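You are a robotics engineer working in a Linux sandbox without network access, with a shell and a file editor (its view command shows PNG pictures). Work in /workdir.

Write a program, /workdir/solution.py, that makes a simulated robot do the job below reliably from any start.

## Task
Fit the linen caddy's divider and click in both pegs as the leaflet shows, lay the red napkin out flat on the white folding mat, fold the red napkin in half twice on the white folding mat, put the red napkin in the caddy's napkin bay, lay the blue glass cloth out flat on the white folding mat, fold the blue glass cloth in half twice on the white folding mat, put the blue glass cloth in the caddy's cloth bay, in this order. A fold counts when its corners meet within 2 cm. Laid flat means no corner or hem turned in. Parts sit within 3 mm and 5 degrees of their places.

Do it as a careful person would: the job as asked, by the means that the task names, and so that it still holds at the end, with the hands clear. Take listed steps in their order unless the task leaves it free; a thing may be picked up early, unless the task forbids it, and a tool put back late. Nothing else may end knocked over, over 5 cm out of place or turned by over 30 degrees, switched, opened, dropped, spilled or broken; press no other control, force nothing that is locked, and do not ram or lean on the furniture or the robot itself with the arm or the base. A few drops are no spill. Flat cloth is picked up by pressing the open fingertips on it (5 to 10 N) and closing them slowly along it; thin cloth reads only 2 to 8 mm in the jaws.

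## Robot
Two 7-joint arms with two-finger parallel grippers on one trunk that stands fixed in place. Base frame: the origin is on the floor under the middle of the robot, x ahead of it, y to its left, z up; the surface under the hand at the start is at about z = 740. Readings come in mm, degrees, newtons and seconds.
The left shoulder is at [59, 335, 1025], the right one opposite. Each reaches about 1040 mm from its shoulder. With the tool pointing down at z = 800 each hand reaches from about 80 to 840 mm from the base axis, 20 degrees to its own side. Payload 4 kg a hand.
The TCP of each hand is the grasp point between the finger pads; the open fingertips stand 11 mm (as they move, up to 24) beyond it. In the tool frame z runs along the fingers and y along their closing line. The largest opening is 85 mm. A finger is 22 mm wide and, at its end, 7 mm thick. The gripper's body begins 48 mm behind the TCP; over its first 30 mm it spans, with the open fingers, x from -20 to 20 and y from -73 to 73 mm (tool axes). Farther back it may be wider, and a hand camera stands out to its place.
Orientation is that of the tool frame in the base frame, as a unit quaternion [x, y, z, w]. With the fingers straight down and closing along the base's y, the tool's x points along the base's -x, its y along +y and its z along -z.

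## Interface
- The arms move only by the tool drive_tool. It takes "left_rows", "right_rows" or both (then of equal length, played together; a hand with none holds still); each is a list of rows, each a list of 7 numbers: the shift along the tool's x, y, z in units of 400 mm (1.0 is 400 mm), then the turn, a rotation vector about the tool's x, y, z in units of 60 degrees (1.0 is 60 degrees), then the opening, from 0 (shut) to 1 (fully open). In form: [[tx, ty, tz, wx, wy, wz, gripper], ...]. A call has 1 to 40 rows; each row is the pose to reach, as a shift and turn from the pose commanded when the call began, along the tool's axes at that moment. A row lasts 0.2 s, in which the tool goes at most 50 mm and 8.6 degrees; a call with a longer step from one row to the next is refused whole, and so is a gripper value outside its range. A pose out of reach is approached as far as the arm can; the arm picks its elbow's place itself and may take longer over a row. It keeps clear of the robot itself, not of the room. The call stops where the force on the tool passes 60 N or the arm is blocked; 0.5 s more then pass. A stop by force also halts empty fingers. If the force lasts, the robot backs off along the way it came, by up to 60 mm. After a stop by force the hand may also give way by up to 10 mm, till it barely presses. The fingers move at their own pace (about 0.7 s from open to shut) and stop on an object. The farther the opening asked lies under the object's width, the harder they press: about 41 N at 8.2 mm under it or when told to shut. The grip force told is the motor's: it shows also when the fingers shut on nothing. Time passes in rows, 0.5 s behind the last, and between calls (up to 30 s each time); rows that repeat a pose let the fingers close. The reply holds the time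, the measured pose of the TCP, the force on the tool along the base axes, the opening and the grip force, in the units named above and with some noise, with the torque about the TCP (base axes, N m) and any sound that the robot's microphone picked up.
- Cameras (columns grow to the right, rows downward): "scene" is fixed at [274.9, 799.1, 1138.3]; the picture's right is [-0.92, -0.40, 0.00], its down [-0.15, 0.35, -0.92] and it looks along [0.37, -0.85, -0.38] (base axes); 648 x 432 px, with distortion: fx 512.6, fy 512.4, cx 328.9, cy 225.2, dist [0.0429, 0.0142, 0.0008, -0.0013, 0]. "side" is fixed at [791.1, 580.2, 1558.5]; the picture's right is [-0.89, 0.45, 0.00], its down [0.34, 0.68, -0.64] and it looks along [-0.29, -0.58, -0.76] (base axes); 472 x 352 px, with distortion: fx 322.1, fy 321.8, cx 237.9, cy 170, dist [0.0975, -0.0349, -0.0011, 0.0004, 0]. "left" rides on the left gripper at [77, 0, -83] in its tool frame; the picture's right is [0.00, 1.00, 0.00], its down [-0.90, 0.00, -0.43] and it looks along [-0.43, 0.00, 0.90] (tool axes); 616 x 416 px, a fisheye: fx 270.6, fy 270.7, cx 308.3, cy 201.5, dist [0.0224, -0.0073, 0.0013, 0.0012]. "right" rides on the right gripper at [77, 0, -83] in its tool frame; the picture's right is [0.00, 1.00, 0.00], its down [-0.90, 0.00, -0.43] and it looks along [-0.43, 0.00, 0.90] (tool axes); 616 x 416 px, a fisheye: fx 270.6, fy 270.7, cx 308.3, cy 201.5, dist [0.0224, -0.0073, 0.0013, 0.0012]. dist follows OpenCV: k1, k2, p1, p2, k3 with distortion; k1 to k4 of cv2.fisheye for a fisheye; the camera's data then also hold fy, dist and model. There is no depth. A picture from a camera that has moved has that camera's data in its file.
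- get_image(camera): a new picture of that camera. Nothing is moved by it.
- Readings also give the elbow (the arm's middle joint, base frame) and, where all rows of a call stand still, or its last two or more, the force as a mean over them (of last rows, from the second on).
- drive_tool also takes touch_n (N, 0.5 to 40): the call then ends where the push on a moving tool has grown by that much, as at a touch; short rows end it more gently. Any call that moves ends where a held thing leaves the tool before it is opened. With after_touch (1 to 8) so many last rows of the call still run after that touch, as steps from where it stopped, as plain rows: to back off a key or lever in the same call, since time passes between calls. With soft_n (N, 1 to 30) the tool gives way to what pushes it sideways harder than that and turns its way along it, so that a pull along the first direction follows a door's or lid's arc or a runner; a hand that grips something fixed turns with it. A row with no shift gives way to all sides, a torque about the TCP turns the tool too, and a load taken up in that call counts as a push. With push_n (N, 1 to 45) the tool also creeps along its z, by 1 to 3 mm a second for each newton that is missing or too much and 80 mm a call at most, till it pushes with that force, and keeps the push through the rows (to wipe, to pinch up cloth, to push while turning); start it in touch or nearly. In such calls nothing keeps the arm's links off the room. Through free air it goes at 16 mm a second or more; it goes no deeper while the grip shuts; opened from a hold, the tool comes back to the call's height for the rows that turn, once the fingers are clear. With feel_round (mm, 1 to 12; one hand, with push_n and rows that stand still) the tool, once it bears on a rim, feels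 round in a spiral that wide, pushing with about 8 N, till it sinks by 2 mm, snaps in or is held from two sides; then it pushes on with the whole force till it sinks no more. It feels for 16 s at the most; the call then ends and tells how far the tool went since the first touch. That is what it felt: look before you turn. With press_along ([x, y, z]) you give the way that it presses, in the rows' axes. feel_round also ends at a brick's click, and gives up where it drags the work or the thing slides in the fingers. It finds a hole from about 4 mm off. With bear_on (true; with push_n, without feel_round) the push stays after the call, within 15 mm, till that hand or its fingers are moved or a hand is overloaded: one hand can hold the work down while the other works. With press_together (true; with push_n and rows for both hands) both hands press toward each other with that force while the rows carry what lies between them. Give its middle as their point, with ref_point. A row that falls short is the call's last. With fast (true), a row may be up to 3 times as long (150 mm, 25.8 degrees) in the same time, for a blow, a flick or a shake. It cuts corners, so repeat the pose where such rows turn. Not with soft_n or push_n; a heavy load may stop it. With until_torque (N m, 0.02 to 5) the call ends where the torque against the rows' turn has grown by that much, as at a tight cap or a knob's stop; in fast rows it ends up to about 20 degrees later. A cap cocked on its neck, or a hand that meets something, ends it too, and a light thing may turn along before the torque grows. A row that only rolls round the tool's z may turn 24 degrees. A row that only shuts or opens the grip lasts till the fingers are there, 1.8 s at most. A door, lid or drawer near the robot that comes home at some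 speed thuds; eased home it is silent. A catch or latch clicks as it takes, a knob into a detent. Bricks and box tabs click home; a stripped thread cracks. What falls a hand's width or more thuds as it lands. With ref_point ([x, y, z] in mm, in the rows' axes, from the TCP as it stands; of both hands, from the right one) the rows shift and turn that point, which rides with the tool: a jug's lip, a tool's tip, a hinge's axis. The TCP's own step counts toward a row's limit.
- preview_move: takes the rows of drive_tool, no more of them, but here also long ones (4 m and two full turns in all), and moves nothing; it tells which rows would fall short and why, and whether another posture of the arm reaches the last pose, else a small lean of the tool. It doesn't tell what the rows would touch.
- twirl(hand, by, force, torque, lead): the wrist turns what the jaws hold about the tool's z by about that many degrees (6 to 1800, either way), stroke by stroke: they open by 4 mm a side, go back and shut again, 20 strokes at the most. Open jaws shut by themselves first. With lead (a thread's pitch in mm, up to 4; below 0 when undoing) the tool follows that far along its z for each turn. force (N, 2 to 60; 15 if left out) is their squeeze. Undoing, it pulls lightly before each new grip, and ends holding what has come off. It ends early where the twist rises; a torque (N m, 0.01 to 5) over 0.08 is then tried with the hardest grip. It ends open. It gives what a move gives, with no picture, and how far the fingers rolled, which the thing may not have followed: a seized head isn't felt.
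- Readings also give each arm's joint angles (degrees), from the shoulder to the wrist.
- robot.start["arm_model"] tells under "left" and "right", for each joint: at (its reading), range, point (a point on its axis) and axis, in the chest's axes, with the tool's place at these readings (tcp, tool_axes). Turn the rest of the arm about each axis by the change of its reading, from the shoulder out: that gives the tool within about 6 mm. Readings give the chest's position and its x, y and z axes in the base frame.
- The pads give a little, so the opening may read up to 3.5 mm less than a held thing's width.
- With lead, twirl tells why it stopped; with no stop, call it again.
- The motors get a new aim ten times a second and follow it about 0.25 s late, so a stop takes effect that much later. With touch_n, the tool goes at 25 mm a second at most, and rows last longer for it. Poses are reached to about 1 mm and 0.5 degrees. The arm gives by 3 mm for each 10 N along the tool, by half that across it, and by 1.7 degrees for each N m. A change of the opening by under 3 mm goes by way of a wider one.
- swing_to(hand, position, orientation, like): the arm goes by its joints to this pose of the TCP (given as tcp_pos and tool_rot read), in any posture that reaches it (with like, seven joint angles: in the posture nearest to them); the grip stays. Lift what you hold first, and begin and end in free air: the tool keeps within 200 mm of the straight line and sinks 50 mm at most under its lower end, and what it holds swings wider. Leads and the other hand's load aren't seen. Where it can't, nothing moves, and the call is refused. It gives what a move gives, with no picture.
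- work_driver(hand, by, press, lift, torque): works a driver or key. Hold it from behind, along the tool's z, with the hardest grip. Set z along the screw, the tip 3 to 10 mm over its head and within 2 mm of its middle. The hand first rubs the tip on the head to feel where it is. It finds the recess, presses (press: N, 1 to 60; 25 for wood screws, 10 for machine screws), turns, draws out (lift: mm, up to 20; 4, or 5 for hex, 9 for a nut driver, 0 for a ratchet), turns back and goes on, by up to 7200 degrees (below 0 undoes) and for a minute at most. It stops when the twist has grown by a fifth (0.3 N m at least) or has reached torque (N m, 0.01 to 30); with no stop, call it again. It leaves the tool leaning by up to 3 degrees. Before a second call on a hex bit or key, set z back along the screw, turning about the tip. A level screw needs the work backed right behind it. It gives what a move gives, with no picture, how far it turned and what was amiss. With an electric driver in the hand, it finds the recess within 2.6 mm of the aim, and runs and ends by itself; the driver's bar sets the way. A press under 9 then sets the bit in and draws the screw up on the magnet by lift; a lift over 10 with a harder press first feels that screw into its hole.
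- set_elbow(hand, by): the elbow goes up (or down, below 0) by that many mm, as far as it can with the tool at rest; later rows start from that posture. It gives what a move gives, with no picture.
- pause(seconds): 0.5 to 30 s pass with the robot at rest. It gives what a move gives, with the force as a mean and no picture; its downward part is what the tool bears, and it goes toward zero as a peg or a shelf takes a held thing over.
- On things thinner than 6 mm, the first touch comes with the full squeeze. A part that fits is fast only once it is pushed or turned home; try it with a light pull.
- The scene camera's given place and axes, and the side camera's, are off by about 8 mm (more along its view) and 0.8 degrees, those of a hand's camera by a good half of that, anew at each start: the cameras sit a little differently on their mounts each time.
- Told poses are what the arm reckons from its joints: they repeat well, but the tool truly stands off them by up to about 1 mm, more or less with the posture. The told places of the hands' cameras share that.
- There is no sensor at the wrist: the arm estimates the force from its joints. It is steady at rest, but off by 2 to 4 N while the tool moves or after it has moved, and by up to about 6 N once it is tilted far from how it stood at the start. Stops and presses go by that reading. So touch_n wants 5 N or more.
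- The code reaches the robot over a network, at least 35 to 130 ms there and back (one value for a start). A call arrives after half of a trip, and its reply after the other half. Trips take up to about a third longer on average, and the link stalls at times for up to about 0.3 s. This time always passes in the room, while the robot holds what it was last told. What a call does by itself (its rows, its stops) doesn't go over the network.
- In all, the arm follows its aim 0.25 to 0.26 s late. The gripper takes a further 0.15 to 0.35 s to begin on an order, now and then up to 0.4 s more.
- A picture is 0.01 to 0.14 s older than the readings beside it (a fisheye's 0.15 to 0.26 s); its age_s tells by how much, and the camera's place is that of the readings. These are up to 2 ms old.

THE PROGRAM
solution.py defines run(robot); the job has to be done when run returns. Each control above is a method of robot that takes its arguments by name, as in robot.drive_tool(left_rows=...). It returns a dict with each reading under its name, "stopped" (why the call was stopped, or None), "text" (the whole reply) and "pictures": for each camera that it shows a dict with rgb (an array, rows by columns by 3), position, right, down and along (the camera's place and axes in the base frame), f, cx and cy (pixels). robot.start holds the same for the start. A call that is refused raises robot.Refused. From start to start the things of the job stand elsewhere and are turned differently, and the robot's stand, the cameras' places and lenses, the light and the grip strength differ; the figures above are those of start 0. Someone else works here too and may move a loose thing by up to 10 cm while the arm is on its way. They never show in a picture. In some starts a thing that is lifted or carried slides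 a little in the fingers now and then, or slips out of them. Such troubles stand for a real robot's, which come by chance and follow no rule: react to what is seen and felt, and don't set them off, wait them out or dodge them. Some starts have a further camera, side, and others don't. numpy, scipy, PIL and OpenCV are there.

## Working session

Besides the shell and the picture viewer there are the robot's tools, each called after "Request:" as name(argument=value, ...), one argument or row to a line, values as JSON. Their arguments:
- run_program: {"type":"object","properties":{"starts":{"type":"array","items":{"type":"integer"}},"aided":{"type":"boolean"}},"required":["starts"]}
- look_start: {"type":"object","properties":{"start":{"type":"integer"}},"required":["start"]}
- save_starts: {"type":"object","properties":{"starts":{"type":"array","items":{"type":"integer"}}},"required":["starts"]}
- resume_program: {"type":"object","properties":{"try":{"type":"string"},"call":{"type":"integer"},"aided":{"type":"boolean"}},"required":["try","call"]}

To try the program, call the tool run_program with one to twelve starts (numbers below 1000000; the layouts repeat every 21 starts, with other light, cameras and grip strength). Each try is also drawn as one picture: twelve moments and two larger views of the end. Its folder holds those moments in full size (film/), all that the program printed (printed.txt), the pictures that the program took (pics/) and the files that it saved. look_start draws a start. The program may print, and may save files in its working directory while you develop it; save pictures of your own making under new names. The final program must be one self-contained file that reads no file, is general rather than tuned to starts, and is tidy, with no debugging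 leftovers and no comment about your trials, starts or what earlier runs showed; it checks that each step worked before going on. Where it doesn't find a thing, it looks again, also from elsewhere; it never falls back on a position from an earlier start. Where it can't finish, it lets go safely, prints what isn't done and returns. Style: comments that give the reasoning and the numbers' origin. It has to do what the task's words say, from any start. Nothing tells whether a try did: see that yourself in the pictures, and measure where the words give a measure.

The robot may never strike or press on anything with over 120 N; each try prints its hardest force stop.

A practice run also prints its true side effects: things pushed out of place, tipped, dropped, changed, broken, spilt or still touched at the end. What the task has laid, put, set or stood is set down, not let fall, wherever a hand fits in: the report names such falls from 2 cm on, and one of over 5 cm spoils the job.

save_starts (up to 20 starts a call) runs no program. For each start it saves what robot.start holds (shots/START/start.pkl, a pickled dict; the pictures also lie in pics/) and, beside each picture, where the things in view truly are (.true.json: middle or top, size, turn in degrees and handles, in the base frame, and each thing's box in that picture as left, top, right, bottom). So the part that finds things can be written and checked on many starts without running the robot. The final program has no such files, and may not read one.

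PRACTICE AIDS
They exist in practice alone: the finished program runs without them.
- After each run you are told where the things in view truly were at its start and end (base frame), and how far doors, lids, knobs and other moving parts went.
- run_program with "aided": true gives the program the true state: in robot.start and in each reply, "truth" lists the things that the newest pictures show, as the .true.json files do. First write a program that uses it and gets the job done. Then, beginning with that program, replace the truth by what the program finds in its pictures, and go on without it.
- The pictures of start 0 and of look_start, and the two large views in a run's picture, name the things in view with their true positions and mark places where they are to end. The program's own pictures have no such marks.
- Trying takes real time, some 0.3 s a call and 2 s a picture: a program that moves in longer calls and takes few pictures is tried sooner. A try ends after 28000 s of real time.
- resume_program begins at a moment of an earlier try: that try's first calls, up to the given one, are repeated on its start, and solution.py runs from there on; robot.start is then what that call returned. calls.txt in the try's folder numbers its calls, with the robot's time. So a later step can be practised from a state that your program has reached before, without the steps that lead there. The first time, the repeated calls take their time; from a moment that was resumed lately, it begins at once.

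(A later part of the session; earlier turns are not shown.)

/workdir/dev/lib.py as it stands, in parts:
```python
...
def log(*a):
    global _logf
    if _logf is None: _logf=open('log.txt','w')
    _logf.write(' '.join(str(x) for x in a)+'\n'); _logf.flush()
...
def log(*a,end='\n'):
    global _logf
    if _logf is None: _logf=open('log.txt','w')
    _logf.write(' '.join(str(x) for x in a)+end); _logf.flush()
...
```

```bash
cd /workdir/runs; cat > ../dev/fl.sh <<'E'
#!/bin/bash
# fl.sh RUN: compact fold log
for d in /workdir/runs/$1*; do echo "== ${d##*/}"; awk '/FLAT|SETBACK|Traceback/{f=1} f' $d/log.txt | grep -v "CHECKPOINT\|LOOK\|^   q \|share\|elbow\| draw \|TRUTH\|nudge end\|  smoothed -\?[0-9]\|ways\|options\|pressed\|MOVE\|over pitch\|overs" | sed 's/sides \[[^]]*\] //; s/SPREAD //; s/ahead //g; s/, /,/g; s/^ *//' | cut -c1-${2:-150}; done
E
chmod +x ../dev/fl.sh; ../dev/fl.sh 076
```

```text
== 076_start3297
FLAT t184 [[162,115,8],[162,-161,15],[-148,-169,4],[-150,111,1]] top 15 d [276,310,280,312,420,414] open 1.0
pinched [('r','W40','lean-3',2.0),('l','W40','lean0',1.2)]  r:c1[-4,0,18] l:c0[0,0,1]
SETBACK it slid from the fingers
== 076_start3319
SETBACK the red cloth won't lie flat
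== 076_start3342
FLAT t259 [[155,107,15],[147,-162,12],[-159,-160,1],[-152,116,5]] top 15 d [269,306,276,307,412,408] open 0.99
pinched [('r','W40','lean0',1.9),('l','W40','lean0',1.9)]  r:c1[0,0,15] l:c0[-1,0,6]
held t280 l(-26 in 20 z 12/6) r(-30 in 15 z 21/1)
laid t284 l(-15 in 5 z 6/6) r(-14 in 5 z 5/1)
smoothed t297 l(-13 in -5 z 7/1) r(-12 in 2 z 3/1)
ONCE t=302 l(-13 in -5 z 7/1) r(-12 in 2 z 3/1) top 17
drawn t318 l(-1 in -6 z 6/1) r(7 in 6 z 5/1)
drawn t331 l(9 in -3 z 6/1) r(7 in 5 z 5/1)
ONCE t=338 l(9 in -3 z 6/1) r(7 in 5 z 5/1) top 18
pinched [('r','W50','lean0',3.2)]  r:c3[1,1,-2] r:c0[4,0,19]
left behind? 0.00 of 45 [0 0 0 0 0 0 0 0 0]  r:c3[1,0,-1] r:c0[5,0,20]
pinched [('l','W40','lean0',3.2)]  l:c3[-42,69,24]
held t376 3d 58 L2-4 [[-8,7],[-48,-14],[-35,-28]] z [1,6,31,11]
laid t379 3d 36 L2-4 [[-8,7],[0,-6],[-23,-22]] z [1,5,18,17]
TWICE t=386 xy 33 3d 36 L2-4 [[-8,7],[0,-6],[-23,-22]] z [1,5,18,17] top 32
IRONED2 t395 3d 36 L2-4 [[-10,7],[0,-5],[-24,-21]] z [1,5,16,17]
TWICE t=400 xy 32 3d 36 L2-4 [[-10,7],[0,-5],[-24,-21]] z [1,5,16,17] top 25
stroke end [('l','z-3.1',[-15.0,-13.0,19.0],'tilt37'),('r','z-0.4',[25.0,22.0,7.0],'tilt16')] 
STROKED t411 3d 43 L2-4 [[7,19],[32,28],[10,32]] z [1,0,2,8]
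TWICE t=416 xy 211 3d 211 L2-4 [[7,8],[19,-84],[-173,-103]] z [1,1,10,3] top 42
smoothed t428 3d 213 L2-4 [[8,9],[19,-84],[-173,-103]] z [1,1,10,3]
TWICE t=434 xy 213 3d 213 L2-4 [[8,9],[19,-84],[-173,-103]] z [1,1,10,3] top 42
drawn t446 3d 214 L2-4 [[11,13],[20,-80],[-170,-102]] z [1,1,11,3]
TWICE t=452 xy 214 3d 214 L2-4 [[11,13],[20,-80],[-170,-102]] z [1,1,11,3] top 40
pinched [('l','W50','lean0',3.5)]  l:c3[40,-25,7]
hanging t475 3d 172 L2-4 [[21,12],[57,-8],[11,-87]] z [88,72,83,212]
down t480 3d 150 L2-4 [[21,-5],[66,-13],[-60,-94]] z [4,3,25,21]
free t482 3d 153 L2-4 [[21,-5],[66,-12],[-62,-95]] z [5,3,24,25]
STOWED t=485 xy 153 3d 153 L2-4 [[5,-21],[12,-66],[95,62]] z [5,3,24,25] top 51 in bay [-99. -67.] [76. 95.]
smooth skipped 185
INCH150 t485 3d 153 L2-4 [[21,-5],[66,-12],[-62,-95]] z [5,3,24,25]
INCH92 t494 3d 173 L2-4 [[16,-13],[75,-9],[-71,-102]] z [6,3,14,24]
STOWED t=498 xy 173 3d 173 L2-4 [[13,-16],[9,-75],[102,71]] z [6,3,14,24] top 51 in bay [-106.  -67.] [76. 95.]
== 076_start3364
FLAT t272 [[-141,138,3],[-141,-154,9],[158,-156,2],[151,129,15]] top 16 d [292,299,285,292,419,406] open 0.98
pinched [('r','W40','lean0',1.6),('l','W40','lean0',2.0)]  r:c2[-4,1,15] l:c3[-3,0,19]
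held t292 l(-23 in 25 z 30/3) r(-25 in 9 z 25/9)
laid t296 l(-16 in 10 z 2/3) r(-10 in -1 z 10/10)
(left the tool,going on)
smoothed t312 l(-15 in 5 z 3/2) r(-8 in -3 z 9/8)
ONCE t=317 l(-15 in 5 z 3/2) r(-8 in -3 z 9/8) top 13
drawn t332 l(-15 in 3 z 2/2) r(4 in -1 z 8/7)
drawn t344 l(-5 in 4 z 2/1) r(4 in -2 z 8/7)
ONCE t=351 l(-5 in 4 z 2/1) r(4 in -2 z 8/7) top 14
IRONED1 t368 l(-9 in 5 z 2/2) r(0 in 0 z 8/7)
ONCE t=371 l(-9 in 5 z 2/2) r(0 in 0 z 8/7) top 12
pinched [('l','W50','lean0',2.8)]  l:c3[-2,1,4] l:c0[-5,0,7]
left behind? 0.00 of 45 [0 0 0 0 0 0 0 0 0]  l:c3[-3,1,5] l:c0[-4,0,8]
pinched [('r','W40','lean8',1.6)]  r:c3[-33,61,38]
held t402 3d 46 L2-4 [[-1,-1],[-30,-33],[-28,-32]] z [8,8,21,24]
laid t405 3d 39 L2-4 [[-1,-1],[-17,-34],[-9,-31]] z [8,9,15,14]
TWICE t=420 xy 38 3d 39 L2-4 [[-1,-1],[-17,-34],[-9,-31]] z [8,9,15,14] top 24
stroke end [('l','z-2.1',[-1.0,0.0,10.0],'tilt35'),('r','z-2.3',[5.0,3.0,8.0],'tilt7')] 
STROKED t435 3d 35 L2-4 [[-6,-3],[-2,-19],[-2,15]] z [6,4,11,1]
TWICE t=440 xy 34 3d 35 L2-4 [[-6,-3],[-2,-19],[-2,15]] z [6,4,11,1] top 22
IRONED2 t449 3d 37 L2-4 [[-5,-3],[-1,-18],[-4,17]] z [6,4,12,1]
TWICE t=455 xy 35 3d 37 L2-4 [[-5,-3],[-1,-18],[-4,17]] z [6,4,12,1] top 17
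stroke end [('l','z-1.8',[-2.0,-1.0,16.0],'tilt35'),('r','z-2.4',[6.0,6.0,12.0],'tilt8')] 
STROKED12 t470 3d 35 L2-4 [[-5,-5],[12,-10],[5,23]] z [3,2,12,1]
TWICE t=476 xy 34 3d 35 L2-4 [[-5,-5],[12,-10],[5,23]] z [3,2,12,1] top 18
nudged [[21,0]] -> [[19,-8,3],[0,0,1],[0,-1,0],[1,-3,-3]]
TWICE t=492 xy 20 3d 21 L2-4 [[-4,-5],[15,-11],[13,4]] z [4,2,9,4] top 23
pinched [('l','W50','lean0',2.8)]  l:c2[-69,84,-23]
hanging t514 3d 34 L2-4 [[8,5],[31,14],[12,20]] z [53,52,52,57]
down t518 3d 32 L2-4 [[2,-2],[6,-12],[-6,14]] z [7,8,17,3]
free t521 3d 32 L2-4 [[2,-1],[6,-11],[-6,15]] z [7,8,17,3]
STOWED t=525 xy 29 3d 32 L2-4 [[1,-2],[11,-6],[-15,6]] z [7,8,17,3] top 36 in bay [-92. -69.] [80. 95.]
INCH150 t535 3d 33 L2-4 [[3,-1],[6,-12],[-4,15]] z [8,9,19,3]
(left the tool,going on)
INCH92 t548 3d 27 L2-4 [[3,-2],[9,-9],[2,14]] z [6,7,16,3]
STOWED t=554 xy 24 3d 27 L2-4 [[2,-3],[9,-9],[-14,-2]] z [6,7,16,3] top 29 in bay [-93. -70.] [80. 95.]
== 076_start3386
SETBACK the blue cloth won't lie flat
== 076_start3410
FLAT t193 [[-157,-137,1],[136,-138,9],[142,153,7],[-156,153,7]] top 9 d [293,291,298,290,416,412] open 0.97
pinched [('r','W40','lean-3',1.7),('l','W40','lean-7',1.7)]  r:c1[1,-1,10] l:c2[-5,0,5]
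held t222 l(-27 in 13 z 19/3) r(-27 in 15 z 19/1)
laid t225 l(-17 in 6 z 8/3) r(-17 in 8 z 2/1)
smoothed t234 l(-13 in 0 z 3/2) r(-13 in 4 z 2/1)
ONCE t=240 l(-13 in 0 z 3/2) r(-13 in 4 z 2/1) top 15
drawn t256 l(-14 in -5 z 2/2) r(3 in 6 z 1/1)
drawn t270 l(-1 in -3 z 1/1) r(3 in 6 z 1/1)
ONCE t=276 l(-1 in -3 z 1/1) r(3 in 6 z 1/1) top 16
pinched [('l','W50','lean0',1.9)]  l:c0[-1,0,1] l:c1[5,-1,-1]
left behind? 0.00 of 45 [0 0 0 0 0 0 0 0 0]  l:c0[-1,0,1] l:c1[4,-1,0]
pinched [('r','W40','lean0',1.7)]  r:c0[-33,-70,30]
held t313 3d 48 L2-4 [[-2,-3],[-36,-29],[-31,-31]] z [1,2,14,17]
laid t317 3d 34 L2-4 [[-1,-3],[-18,-17],[-16,-27]] z [1,3,13,14]
TWICE t=322 xy 31 3d 34 L2-4 [[-1,-3],[-18,-17],[-16,-27]] z [1,3,13,14] top 29
IRONED2 t332 3d 32 L2-4 [[-2,-5],[-17,-18],[-17,-25]] z [2,3,13,11]
TWICE t=336 xy 30 3d 32 L2-4 [[-2,-5],[-17,-18],[-17,-25]] z [2,3,13,11] top 29
stroke end [('r','z-2.8',[-1.0,3.0,12.0],'tilt36'),('l','z0.0',[9.0,-7.0,11.0],'tilt1')] 
STROKED t349 3d 12 L2-4 [[-2,-3],[1,-4],[3,-8]] z [1,2,12,10]
TWICE t=355 xy 9 3d 12 L2-4 [[-2,-3],[1,-4],[3,-8]] z [1,2,12,10] top 21
(left the tool,going on)
smoothed t369 3d 21 L2-4 [[-2,-3],[3,0],[-2,17]] z [1,2,6,7]
TWICE t=375 xy 20 3d 21 L2-4 [[-2,-3],[3,0],[-2,17]] z [1,2,6,7] top 21
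nudged [[13,0]] -> [[8,2,3],[5,0,4],[0,0,0],[0,0,0]]
TWICE t=384 xy 14 3d 15 L2-4 [[-2,-3],[3,-5],[0,9]] z [1,2,10,10] top 21
drawn t398 3d 17 L2-4 [[-2,-3],[5,-3],[6,8]] z [1,2,7,12]
TWICE t=403 xy 14 3d 17 L2-4 [[-2,-3],[5,-3],[6,8]] z [1,2,7,12] top 21
PREVIEW left hand would fall short: row 9,10,11 (row 9: joint 5,7 at its end (1 is at the shoulder); short by 6.0 mm and 0.0 degrees; another posture 
pinched [('r','W50','lean0',2.9)]  r:c3[67,87,-26]
hanging t445 3d 39 L2-4 [[3,10],[-10,9],[-20,-10]] z [49,42,51,67]
down t449 3d 31 L2-4 [[-7,9],[2,7],[17,-10]] z [3,4,16,8]
free t452 3d 30 L2-4 [[7,-9],[-2,-7],[-16,10]] z [3,4,16,7]
STOWED t=457 xy 30 3d 30 L2-4 [[-9,-7],[-7,2],[10,16]] z [3,4,16,7] top 32 in bay [-80. -76.] [105.  95.]
smooth skipped 130
INCH150 t457 3d 30 L2-4 [[7,-9],[-2,-7],[-16,10]] z [3,4,16,7]
smooth skipped 207
INCH92 t457 3d 30 L2-4 [[7,-9],[-2,-7],[-16,10]] z [3,4,16,7]
STOWED t=460 xy 30 3d 30 L2-4 [[-9,-7],[-7,2],[10,16]] z [3,4,16,7] top 32 in bay [-79. -76.] [105.  95.]
== 076_start3433
FLAT t203 [[158,-153,7],[-118,-163,16],[-131,143,9],[139,153,14]] top 16 d [276,306,270,306,413,407] open 1.0
pinched [('r','W40','lean-3',2.0),('l','W40','lean4',1.6)]  r:c0[-1,1,11] l:c3[0,0,16]
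held t237 l(-30 in 13 z 23/7) r(-17 in 13 z 21/16)
laid t241 l(-14 in 4 z 4/7) r(-5 in 4 z 9/10)
smoothed t250 l(-10 in 4 z 5/6) r(-3 in -3 z 5/5)
ONCE t=255 l(-10 in 4 z 5/6) r(-3 in -3 z 5/5) top 16
drawn t271 l(-9 in 3 z 5/6) r(7 in 1 z 7/7)
drawn t288 l(9 in 5 z 6/6) r(7 in -0 z 4/4)
ONCE t=293 l(9 in 5 z 6/6) r(7 in -0 z 4/4) top 15
IRONED1 t309 l(-6 in 7 z 4/6) r(1 in 6 z 8/6)
ONCE t=312 l(-6 in 7 z 4/6) r(1 in 6 z 8/6) top 15
pinched [('l','W50','lean-7',2.4)]  l:c2[3,0,3] l:c3[4,1,8]
left behind? 0.00 of 45 [0 0 0 0 0 0 0 0 0]  l:c2[3,0,3] l:c3[3,0,8]
pinched [('r','W40','lean-23',2.0)]  r:c2[-23,71,24]
held t350 3d 49 L2-4 [[-4,2],[-40,-23],[-37,-28]] z [6,7,21,17]
laid t354 3d 34 L2-4 [[-5,2],[-23,-25],[-23,-23]] z [6,7,11,14]
TWICE t=367 xy 34 3d 34 L2-4 [[-5,2],[-23,-25],[-23,-23]] z [6,7,11,14] top 32
IRONED2 t375 3d 34 L2-4 [[-5,1],[-23,-25],[-29,-1]] z [6,7,11,7]
TWICE t=380 xy 34 3d 34 L2-4 [[-5,1],[-23,-25],[-29,-1]] z [6,7,11,7] top 25
stroke end [('l','z-2.6',[-3.0,3.0,10.0],'tilt35'),('r','z-1.2',[6.0,8.0,7.0],'tilt1')] 
STROKED t395 3d 25 L2-4 [[-5,2],[-9,-10],[-6,15]] z [2,2,8,5]
TWICE t=400 xy 25 3d 25 L2-4 [[-5,2],[-9,-10],[-6,15]] z [2,2,8,5] top 24
smoothed t410 3d 24 L2-4 [[-5,3],[-5,-7],[-6,16]] z [1,2,8,1]
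TWICE t=412 xy 23 3d 24 L2-4 [[-5,3],[-5,-7],[-6,16]] z [1,2,8,1] top 24
nudged [[11,0]] -> [[7,-3,1],[0,1,1],[11,-3,5],[10,-1,2]]
TWICE t=422 xy 22 3d 22 L2-4 [[-1,-4],[-3,-17],[-2,5]] z [2,3,10,6] top 22
drawn t434 3d 21 L2-4 [[-1,-3],[0,-16],[3,4]] z [1,3,9,3]
TWICE t=440 xy 20 3d 21 L2-4 [[-1,-3],[0,-16],[3,4]] z [1,3,9,3] top 22
pinched [('l','W50','lean0',3.6)]  l:c3[-42,106,-20]
hanging t461 3d 55 L2-4 [[27,31],[50,-18],[37,4]] z [59,79,70,71]
down t466 3d 52 L2-4 [[-2,2],[14,-47],[13,-23]] z [5,6,11,6]
free t468 3d 52 L2-4 [[-2,2],[13,-47],[11,-23]] z [5,6,12,6]
STOWED t=471 xy 51 3d 52 L2-4 [[-2,2],[47,-13],[23,-11]] z [5,6,12,6] top 36 in bay [-98. -67.] [77. 95.]
smooth skipped 140
INCH150 t471 3d 52 L2-4 [[-2,2],[13,-47],[11,-23]] z [5,6,12,6]
smooth skipped 136
INCH92 t471 3d 52 L2-4 [[-2,2],[13,-47],[11,-23]] z [5,6,12,6]
STOWED t=474 xy 51 3d 52 L2-4 [[-2,2],[47,-13],[23,-11]] z [5,6,12,6] top 36 in bay [-98. -67.] [77. 95.]
== 076_start3455
FLAT t307 [[-147,-161,5],[-151,131,1],[147,136,1],[148,-149,1]] top 11 d [292,298,285,295,417,409] open 0.97
pinched [('r','W40','lean0',2.4),('l','W40','lean4',1.6)]  r:c3[4,0,6] l:c2[-1,-1,0]
held t326 l(-30 in 25 z 7/1) r(-23 in 26 z 11/3)
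laid t329 l(-15 in 23 z 7/1) r(-17 in 16 z 13/4)
smoothed t344 l(-9 in 29 z 2/1) r(19 in -17 z 16/5)
ONCE t=349 l(-7 in 53 z 2/1) r(27 in -32 z 5/2) top 32
SETBACK the cloth has shifted
== 076_start3478
SETBACK the blue cloth won't lie flat
== 076_start3500
FLAT t256 [[-132,150,4],[-134,-144,11],[159,-150,7],[162,135,21]] top 21 d [294,293,285,294,417,406] open 0.98
pinched [('r','W40','lean0',1.6),('l','W40','lean0',1.6)]  r:c2[-3,0,10] l:c3[1,0,18]
held t275 l(-26 in 25 z 24/4) r(-28 in 13 z 16/11)
laid t278 l(-6 in 12 z 10/4) r(-9 in 1 z 13/11)
smoothed t292 l(-5 in 1 z 4/4) r(1 in -2 z 8/6)
ONCE t=296 l(-5 in 1 z 4/4) r(1 in -2 z 8/6) top 14
drawn t308 l(-6 in 1 z 4/4) r(7 in -1 z 6/7)
drawn t322 l(1 in 4 z 4/3) r(7 in -2 z 5/6)
ONCE t=326 l(1 in 4 z 4/3) r(7 in -2 z 5/6) top 13
IRONED1 t343 l(0 in 4 z 3/3) r(3 in -4 z 7/5)
ONCE t=346 l(0 in 4 z 3/3) r(3 in -4 z 7/5) top 14
PREVIEW left hand would fall short: row 2 (row 2: the arm would meet the other arm; short by 49.0 mm and 27.0 degrees; no clear posture reaches the la
pinched [('l','W50','lean-4',7.5)]  l:c0[-1,1,4] l:c3[6,3,2]
left behind? 0.93 of 45 [3 4 5 5 5 5 5 5 5]  l:c3[6,3,3]
smoothed t389 3d 289 L2-4 [[-1,11],[-275,-16],[-289,-11]] z [7,1,1,2]
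ONCE t=393 l(-5 in 14 z 1/2) r(11 in 1 z 1/7) top 13
nudged [[9,0]] -> [[0,0,1],[0,-1,-1],[6,-3,5],[0,0,1]]
ONCE t=408 l(-5 in 14 z 2/3) r(5 in -1 z 6/6) top 12
drawn t418 3d 291 L2-4 [[1,5],[-276,-15],[-290,-11]] z [6,6,2,3]
ONCE t=422 l(-4 in 14 z 2/3) r(5 in -1 z 6/6) top 13
SETBACK the arms would not reach
== 076_start3523
SETBACK the blue cloth won't lie flat
== 076_start3545
FLAT t356 [[159,-167,1],[-130,-157,3],[-142,135,1],[154,133,8]] top 13 d [289,292,296,300,426,405] open 0.99
pinched [('r','W40','lean0',0.0),('l','W40','lean3',2.0)]  r:c0[-2,-21,-7] l:c3[2,0,7]
pinched [('r','W49','lean0',1.6)]  r:c0[-3,0,0]
held t386 l(-23 in 23 z 14/1) r(-21 in 18 z 11/2)
laid t390 l(-18 in 13 z 12/1) r(-5 in 3 z 7/1)
smoothed t398 l(-6 in 6 z 10/1) r(2 in -9 z 13/1)
ONCE t=404 l(-6 in 6 z 10/1) r(2 in -9 z 13/1) top 16
drawn t418 l(-6 in 6 z 10/1) r(13 in -7 z 14/1)
drawn t432 l(7 in 8 z 10/1) r(13 in -9 z 13/0)
ONCE t=439 l(7 in 8 z 10/1) r(13 in -9 z 13/0) top 14
pinched [('l','W50','lean0',2.0)]  l:c2[-5,0,-1] l:c3[4,0,31]
left behind? 0.00 of 45 [0 0 0 0 0 0 0 0 0]  l:c2[-5,0,-1] l:c3[4,0,32]
pinched [('r','W40','lean-12',0.0)]  r:c2[-24,74,31]
pinched [('r','W49','lean-11',0.0)]  r:c2[-24,66,32]
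pinched [('r','W58','lean-11',0.0)]  r:c2[-25,58,33]
SETBACK the fingers missed the cloth
```

```bash
cd /workdir; wc -l src/*.py; cat src/85_fold.py src/88_stow.py
```

```text
   119 src/10_geometry.py
   382 src/20_motion.py
   172 src/30_eyes.py
   206 src/40_find.py
    96 src/50_bench.py
   105 src/70_outline.py
   278 src/75_hands.py
   111 src/78_touch.py
   415 src/79_parts.py
   285 src/80_cloth.py
   266 src/85_fold.py
    56 src/88_stow.py
  2491 total


# ---------------------------------------------------------------- folding
# A corner is named by its `ways`: the outward directions of its two edges, the fold's direction first.

def corner_of(outline, ways):
    """Where the outermost edges within 32 mm of a corner would meet."""
    corner = outline.box[np.argmax(outline.box @ sum(ways))]
    for _ in range(3):
        local = (outline.rim - corner) @ np.transpose(ways)
        corner = corner + sum(way * max(local[(np.abs(local[:, 1 - k] + 16) < 16) & (np.abs(local[:, k]) < 70), k], default=0)
                              for k, way in enumerate(ways))
    return corner


def corner_grip(bench, outline, ways, width, pitch):
    """A pinch on a corner, along its diagonal. The inner finger must stand still, else it drags the whole cloth."""
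    corner, inward = corner_of(outline, ways), -unit(sum(ways))
    near = outline.rim[length(np.cross(outline.rim - corner, inward)) < 11]
    tip = corner + min((near - corner) @ inward, default=0) * inward
    grips = [edge_grip(bench, tip, inward, width - nearer, 9 - nearer, (width - nearer) * np.radians(pitch)) for nearer in range(0, 17, 2)]
    return next((grip for grip in grips if grip.sweep == grip.width), grips[0])


def peeling_course(bench, grip, roll):
    """A pinch on two layers, and a lift that bares the mat below them. Only upright does it catch the lower one."""
    return [pinch_station(bench, grip._replace(care=0.6)),
            Station([at(anchor(grip) + 30 * grip.inward, MAT_TOP + 40)], grip.inward, -8, 0.29, 0, roll)]


def peel(bench, colour, hand, grip, poses):
    """Carry out a peeling course. Returns what pinch() does, or None if a layer stayed behind and the other was laid back."""
    bot = bench.bot
    deeper = pinch(bench, {hand: grip}, poses, P['press2'])
    bot.go({hand: poses[hand][1:2]}, step=25, rest=2)
    below = grip.edge + grid(np.arange(12, 29, 2), np.arange(-4, 5, 2)) @ np.array([grip.inward, np.cross(UP, grip.inward)])
    cam = bench.eyes.look(hand)
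    seen = shown(cam, colour, below)
    print('  left behind? %.2f of %d' % ((seen > 0.5).mean(), np.isfinite(seen).sum()), (seen.reshape(9, 5) > 0.5).sum(1), in_jaws(bench, [hand]))  #DEV
    cv2.imwrite('behind%03d.jpg' % bot.state['time_s'], cam['rgb'][..., ::-1])  #DEV
    if (seen > 0.5).mean() < 0.12:
        return deeper
    place, axes, _ = poses[hand][0]
    place = place + (grip.sweep - grip.width / 2 + deeper[hand]) * grip.inward
    bot.go({hand: [(place + 20 * UP + 10 * grip.inward, axes, None), (place + 7 * UP, axes, None)]}, step=25, rest=1)
    release(bench, {hand: -grip.inward}, wipe=10)
    return None


def folding_course(grip, end, way, roll):
    """From above a pinch over to `end`, where the corner points along `way`."""
    start, swing = at(anchor(grip), MAT_TOP), wrap(bearing(way) - bearing(grip.inward))
    # The arc stays a tenth inside the half circle about the crease, so the lower half isn't lifted.
    return [Station([start + (end - start) * s + np.sin(np.pi * s) ** 0.8 * 0.45 * length(end - start) * UP],
                    turn(UP, s * swing) @ grip.inward, 20 * s * s - 3, 0.29, 0, roll)
            for s in np.arange(1, 8) / 8] + [release_station(end, way, 20, wipe=10)._replace(roll=roll * (abs(roll) > 12) / 2)]


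def halved(outline, way):
    """The outline that a fold along this way should leave. The crease takes 15 mm."""
    side = np.cross(UP, way)
    ring = [corner_of(outline, (way, sign * side)) for sign in (1, -1)]
    ring += [(corner_of(outline, (way, sign * side)) + corner_of(outline, (-way, sign * side))) / 2 + 7 * way for sign in (-1, 1)]
    return Outline(np.concatenate([np.linspace(ring[k - 1], ring[k], 100, endpoint=False) for k in range(4)]), True)


def fold_options(bench, outline, way, side, second, wider=0, enough=0):
    """The ways to share a fold between the hands, as (cost, grips, poses, ways at the end), until one costs less than `enough`.

    The first grip is the one toward `side`, which for the second fold is the open side."""
    sides = np.outer((1, -1), side)
    pinches, spares, (ahead, aside) = P['second'] if second else P['first']
    grips = [corner_grip(bench, outline, (-way, each), width + more, pitch) for each, (width, pitch), more in zip(sides, pinches, (wider, 0))]
    ways = unit(way + sides)
    # What lies outside the inner finger is tucked up in the jaws, and comes down again when they open.
    tucks = [grip.width - grip.outside - spare for grip, spare in zip(grips, spares)]
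    ends = np.array([corner_of(outline, (way, each)) for each in sides]) - np.array(tucks)[:, None] * ways + ahead * way + aside * side
    # The cloth between the hands doesn't stretch.
    excess = unit(ends[1] - ends[0]) * max(length(ends[1] - ends[0]) - length(anchor(grips[1]) - anchor(grips[0])) - 8, 0)
    ends += np.outer((0, -1) if second else (0.5, -0.5), excess)
    options = []
    # Half a cloth apart, the hands are too wide to stand upright. They roll away from each other, or one gives way.
    for *rolls, room in ((12, 12, 28), (22, 22, 23), (36, 0, 22), (0, 36, 22), (48, -12, 18), (32, 32, 16)) if second else ((0, 0, 28),):
        rolls = rolls * np.cross(way, sides)[:, 2]
        courses = [[pinch_station(bench, grip)] + folding_course(grip, at(end, MAT_TOP + (P['level2'] if second else P['level1'])), along, rolled)
                   for grip, end, along, rolled in zip(grips, ends, ways, rolls)]
        if second:
            # The open corner is taken first. Beside the crease one layer brings the other along, so that hand may lean.
            peeling = peeling_course(bench, grips[0], rolls[0] + 6 * np.cross(way, side)[2])
            courses[0][:2] = peeling + peeling[1:]
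            courses[1][0] = courses[1][0]._replace(care=0.03)
        for hands in itertools.permutations(HANDS):
            taken = dict(zip(hands, grips))
            if (taken['left'].edge - taken['right'].edge)[1] > -60:
                cost, poses = plan(bench, dict(zip(hands, courses)), facing_away(taken) if second else None, room=room)
                if second and poses:
                    place, axes, _ = poses[hands[1]][0]
                    place = place - 70 * side + 25 * UP
                    poses[hands[1]].insert(0, (place, bench.bot.arm[hands[1]].eased([place, place + 48 * UP], axes), None))
                # A fold needs the whole sweep, to catch every layer and to keep the cloth in its place.
                options.append((cost + 28 - room + 0.3 * np.abs(rolls).max() + 30 * sum(grip.sweep < grip.width for grip in grips), taken, poses, dict(zip(hands, ways))))
        if min(option[0] for option in options) < enough:
            break
    return options


def fold(bench, colour, outline, way, side, second, wider=0):
    """Carry two corners over to the other two. The result is False if a layer stayed behind and nothing was folded."""
    bot, options = bench.bot, fold_options(bench, outline, way, side, second, wider, 30)
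    print('  fold options', [(np.round(o[0]).item(), ''.join(h[0] for h in o[1])) for o in options], round(bearing(way)))  #DEV
    _, grips, poses, ways = first_in_reach(bench, options, 300)
    mark(bench, 'fold', list(grips.values()), [g.sweep for g in grips.values()])  #DEV
    layers(bench, grips, way)  #DEV
    if second:
        one, other = grips
        deeper = peel(bench, colour, one, grips[one], poses)
        if deeper is None:
            return False
        deeper.update(pinch(bench, {other: grips[other]}, {other: poses[other][1:]}))
    else:
        deeper = pinch(bench, grips, poses)
    bot.go({h: [(place - deeper[h] * ways[h], axes, None) for place, axes, _ in poses[h][1 + second:]] for h in grips}, step=25, rest=1)
    print('  over pitch %s lean %s' % ([round(np.degrees(np.arcsin(-bot.axes(h)[:, 2] @ ways[h]))) for h in grips], [round(lean_of(bot.axes(h))) for h in grips]), in_jaws(bench, grips))  #DEV
    stack(bench, 'held')  #DEV
    release(bench, ways, wipe=10)
    stack(bench, 'laid')  #DEV
    return True


def second_way(bench, outline, first):
    """The easier direction for the second fold, as (cost, way)."""
    ways = []
    # After a fold toward the right, the crease faces the caddy and the cloth needn't be turned round.
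    for sign, extra in ((-1, 0), (1, 25)):
        way = sign * bench.mat_axes[:, 1]
        ways.append((extra + min(option[0] for option in fold_options(bench, outline, way, first, True, enough=60)), way))
        print('   ways', round(bearing(first)), round(bearing(way)), np.round(ways[-1][0]))  #DEV
        if ways[0][0] < 70:
            break
    return min(ways, key=lambda way: way[0])


def fold_ways(bench, outline):
    """The directions of the two folds that the arms find easiest. Toward the robot, the corners end away from the holder."""
    x, y = bench.mat_axes.T[:2]
    plans = []
    for first, extra in ((-x, 0), (x, 15)):
        cost, second = second_way(bench, halved(outline, first), first)
        plans.append((cost + extra + min(option[0] for option in fold_options(bench, outline, first, y, False)), first, second))
        if plans[0][0] < 105:
            break
    return min(plans, key=lambda plan: plan[0])[1:]


def turn_down(bench, corners, layers):
    """Smooth the tips of some corners, given as (place, ways), of a cloth with so many layers."""
    smooth(bench, [(corner - 64 * unit(sum(ways)), unit(sum(ways))) for corner, ways in corners], layers)


def edges_at(cam, colour, corner, ways):
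    """How far out each of a corner's two edges lies, along its last 45 mm."""
    steps = np.arange(-60, 30, 0.5)
    patch = np.nan_to_num(shown(cam, colour, corner + steps[:, None, None] * ways[0] + steps[:, None] * ways[1]), nan=1) > 0.5
    patch = cv2.morphologyEx(patch.astype(np.uint8), cv2.MORPH_CLOSE, cv2.getStructuringElement(cv2.MORPH_ELLIPSE, (25, 25)))
    return np.array([each[steps > -25][:, (steps > -45) & (steps < -5)].sum(0) / 2 - 25 for each in (patch, patch.T)])


def draw_out(bench, colour, corner, ways, short):
    """Draw the upper layers out at a corner, along those of its ways where they may be short.

    The layers look alike, but the outline starts to follow the finger when the upper ones get there."""
    bot, point, outward = bench.bot, at(corner - 48 * ways[0] - 40 * ways[1], MAT_TOP + 3), unit(sum(ways))
    options = []
    for hand, veer in itertools.product(HANDS, (0, -45, 45, -90, 90)):
        # The camera stands over the corner.
        station = Station([point, point + 30 * outward], turn(UP, veer - 90) @ outward, 0, 0.6, 2, 0, 0.02)
        cost, poses = plan(bench, {hand: [station]}, {hand: (1,)})
        options.append((cost + 0.003 * veer ** 2, hand, poses[hand][0][1], veer))
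    cost, hand, axes, veer = min(options, key=lambda option: option[0])
    place, before = touching(point, axes), None
    approach(bench, {hand: (place, axes)})
    bot.drive({hand: [(place + rise * UP, axes, 0) for rise in (16, 7, 7, 7, 7)]}, push_n=P['drawF'])
    for _ in range(13):
        cam = bench.eyes.look(hand)
        edges = edges_at(cam, colour, corner, ways)
        before = edges if before is None else before
        grown = ndimage.median_filter(edges - before, (1, 15)).max(1)
        short = short & (grown < 2)
        stack(bench, 'draw %s%d %s z%.1f grown %s' % (hand[0], veer, ((bot.place(hand) - place) @ np.transpose(ways)).round(), (bot.place(hand) - place)[2], grown))  #DEV
        cv2.imwrite('draw%04d.jpg' % (10 * bot.state['time_s']), cam['rgb'][..., ::-1])  #DEV
        if not short.any():
            break
        bot.drive({hand: [(bot.place(hand) + step * short @ np.array(ways), axes, 0) for step in (2, 3.5, 3.5)]}, push_n=P['drawF'])
    lift_off(bench, [hand])
    stack(bench, 'drawn')  #DEV
    return not short.any()


def overhangs(bench, colour, bases, tag):
    """The outline, and how far it has grown past the lower layer's corners, given as (place, ways), along each of their ways."""
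    outline = see_cloth(bench, colour, np.mean([base - 70 * sum(ways) for base, ways in bases], 0))
    report(bench, tag, outline)  #DEV
    overs = np.array([np.array(ways) @ (corner_of(outline, ways) - base) for base, ways in bases])
    print('   overs', overs.round().tolist())  #DEV
    if overs.max() > 45 or overs.min() < -15:
        raise Setback('the cloth has shifted')
    return outline, overs


def align(bench, colour, bases):
    """Bring the upper half's corners over the lower half's. Returns the outline and the most that it still sticks out."""
    outline, overs = overhangs(bench, colour, bases, 'ONCE')
    for _ in range(2):
        # What the upper half sticks out at one end, it falls short at the other. The first end may stick out a little.
        aside = np.maximum(overs[:, 1] - (5, 2), 0) @ [ways[1] for _, ways in bases]
        # Pushed toward the crease, the cloth springs back by about 4 mm.
        shifts = [-aside - over[0] * (over[0] > 9) * ways[0] for over, (_, ways) in zip(overs, bases)]
        if length(np.array(shifts)).max() < 4:
            break
        nudge(bench, [(at(corner_of(outline, ways) - 34 * sum(ways), MAT_TOP), shift) for (_, ways), shift in zip(bases, shifts)
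                      if length(shift) > 4], bases[0][1][0], P['drawF'])
        outline, overs = overhangs(bench, colour, bases, 'ONCE')
    if overs[:, 0].min() < 4:
        for (base, ways), over in zip(bases, overs):
            if over[0] < 4 and not draw_out(bench, colour, base, ways, np.array([True, False])):
                raise Setback('a corner has fallen short')
        outline, overs = overhangs(bench, colour, bases, 'ONCE')
    return outline, overs.max()


def fold_twice(bench, colour, outline):
    """Returns the folded cloth's outline and the ways of its open corner."""
    first, second = fold_ways(bench, outline)
    bases = [(corner_of(outline, ways), ways) for ways in ((first, second), (first, -second))]
    fold(bench, colour, outline, first, second, False)
    for attempt in range(3):
        turn_down(bench, bases[attempt > 0:], 2)
        stack(bench, 'smoothed')  #DEV
        outline, apart = align(bench, colour, bases)
        checkpoint(bench, 'once')  #DEV
        if apart > 25 or outline.area > 0.6 * CLOTH_SIDES[colour].prod():
            raise Setback("the corners of the first fold don't meet")
        second = second_way(bench, outline, first)[1]
        ways = second, first
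        base = corner_of(outline, ways)
        if fold(bench, colour, outline, second, first, True, 9 * attempt):
            break
    else:
        raise Setback('the fingers catch only one layer')
    turn_down(bench, [(base, ways)], 4)
    outline, (over,) = overhangs(bench, colour, [(base, ways)], 'TWICE')
    if np.any(over > (13, 9)):
        nudge(bench, [(at(base - 30 * sum(ways), MAT_TOP + 3), -((over - 2) * (over > (13, 9))) @ np.array(ways))], ways[0], P['drawF'])
        outline, (over,) = overhangs(bench, colour, [(base, ways)], 'TWICE')
    if np.any(over < 4):
        draw_out(bench, colour, base, ways, over < 4)
        outline, (over,) = overhangs(bench, colour, [(base, ways)], 'TWICE')
    return outline, ways


def tauten(bench, outline, ways, force=8):
    """Stroke from the closed corner to the open one. All four layers are as long as each other along that line."""
    closed, corner = corner_of(outline, (-ways[0], -ways[1])), corner_of(outline, ways)
    way, z = unit(corner - closed), bench.floor(outline.middle) + 4
    short = 16 if bench.floor(outline.middle) == CADDY_FLOOR else 6
    stroke(bench, at(closed + 28 * way, z), at(closed + 95 * way, z), at(corner - short * way, z), force)


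# ---------------------------------------------------------------- into the bay

HEM = 21.0  # so much of a pinched crease stands upright in the jaws


def crease_grip(bench, outline, ways):
    """A wide pinch on the last crease, which holds all four layers."""
    ends = [corner_of(outline, (-ways[0], sign * ways[1])) for sign in (1, -1)]
    along = unit(ends[1] - ends[0])
    point, inward = 0.55 * ends[0] + 0.45 * ends[1], np.cross(UP, along) * np.sign(np.cross(UP, along) @ ways[0])
    offsets = outline.rim - point
    # The outer finger has to clear whatever sticks out most across its width.
    near = (np.abs(offsets @ along) < 12) & (length(offsets) < 40)
    return edge_grip(bench, point + min(offsets[near] @ inward, default=0) * inward, inward, 50, 7, 5)._replace(care=0.05)


def stowing_course(bench, colour, grip, hang, aside):
    """Lift the folded cloth by its last crease, and draw it over the bay's near wall so that it trails flat.

    `hang` is its length below the fingertips."""
    caddy, start = bench.caddy, at(anchor(grip), MAT_TOP)
    # Stations are told along the pinch's inward way, which points back from the way that the cloth goes.
    swing, bay = wrap(bearing(-caddy.y) - bearing(grip.inward)), caddy.bay(colour) + aside * caddy.x
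    above = bay - 150 * caddy.y + (hang + 30) * UP
    lifted = start + 45 * grip.inward + (hang + 30) * UP
    course = [pinch_station(bench, grip), Station([start + 12 * grip.inward + 70 * UP], grip.inward, -20, 0.29)]
    course += [Station([lifted + share * (above - lifted)], turn(UP, share * swing) @ grip.inward, -15, 0.29) for share in (0, 0.33, 0.67, 1)]
    # The crease stands 21 mm tall in the jaws, and it should fall 10 mm short of the far wall.
    end = BAY_HALF - 10 - HEM - 3
    return course + [Station([bay + along * caddy.y + rise * UP], -caddy.y, -pitch, 0.6, opening)
                     for along, rise, pitch, opening in ((-110, hang + 8, 15, 0), (-40, hang - 15, 15, 0), (10, 65, 15, 0), (end, 35, 8, 0), (end, 13, 8, 16))]


def stow(bench, colour, outline, ways):
    """Put the folded cloth in its bay. Returns the ways of its open corner there."""
    bot, caddy = bench.bot, bench.caddy
    grip, depth = crease_grip(bench, outline, ways), np.ptp(outline.rim @ ways[0])
    side = caddy.x * np.sign(np.cross(ways[0], ways[1])[2])
    aside = (grip.edge - outline.middle) @ ways[1] * (side @ caddy.x)
    options = []
    for hand in HANDS:
        cost, poses = plan(bench, {hand: stowing_course(bench, colour, grip, depth - 20, aside)})
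        options.append((cost, {hand: grip}, poses))
    print('  stow options', [round(o[0]) for o in options], 'aside %.0f' % aside)  #DEV
    _, grips, poses = first_in_reach(bench, options)
    mark(bench, 'stow', [grip], [grip.sweep])  #DEV
    hand, = grips
    pinch(bench, grips, poses, 8)
    bot.go({hand: poses[hand][1:6]}, step=28, rest=4)
    stack(bench, 'hanging')  #DEV
    bot.go({hand: poses[hand][6:]}, step=20, rest=2)
    stack(bench, 'down')  #DEV
    bot.drive({hand: [(bot.place(hand) - back * bot.axes(hand)[:, 2], bot.axes(hand), 16) for back in (0, 0.3, 0, 0.3, 4, 12, 24, 40, 70)]})
    return -caddy.y, side
```

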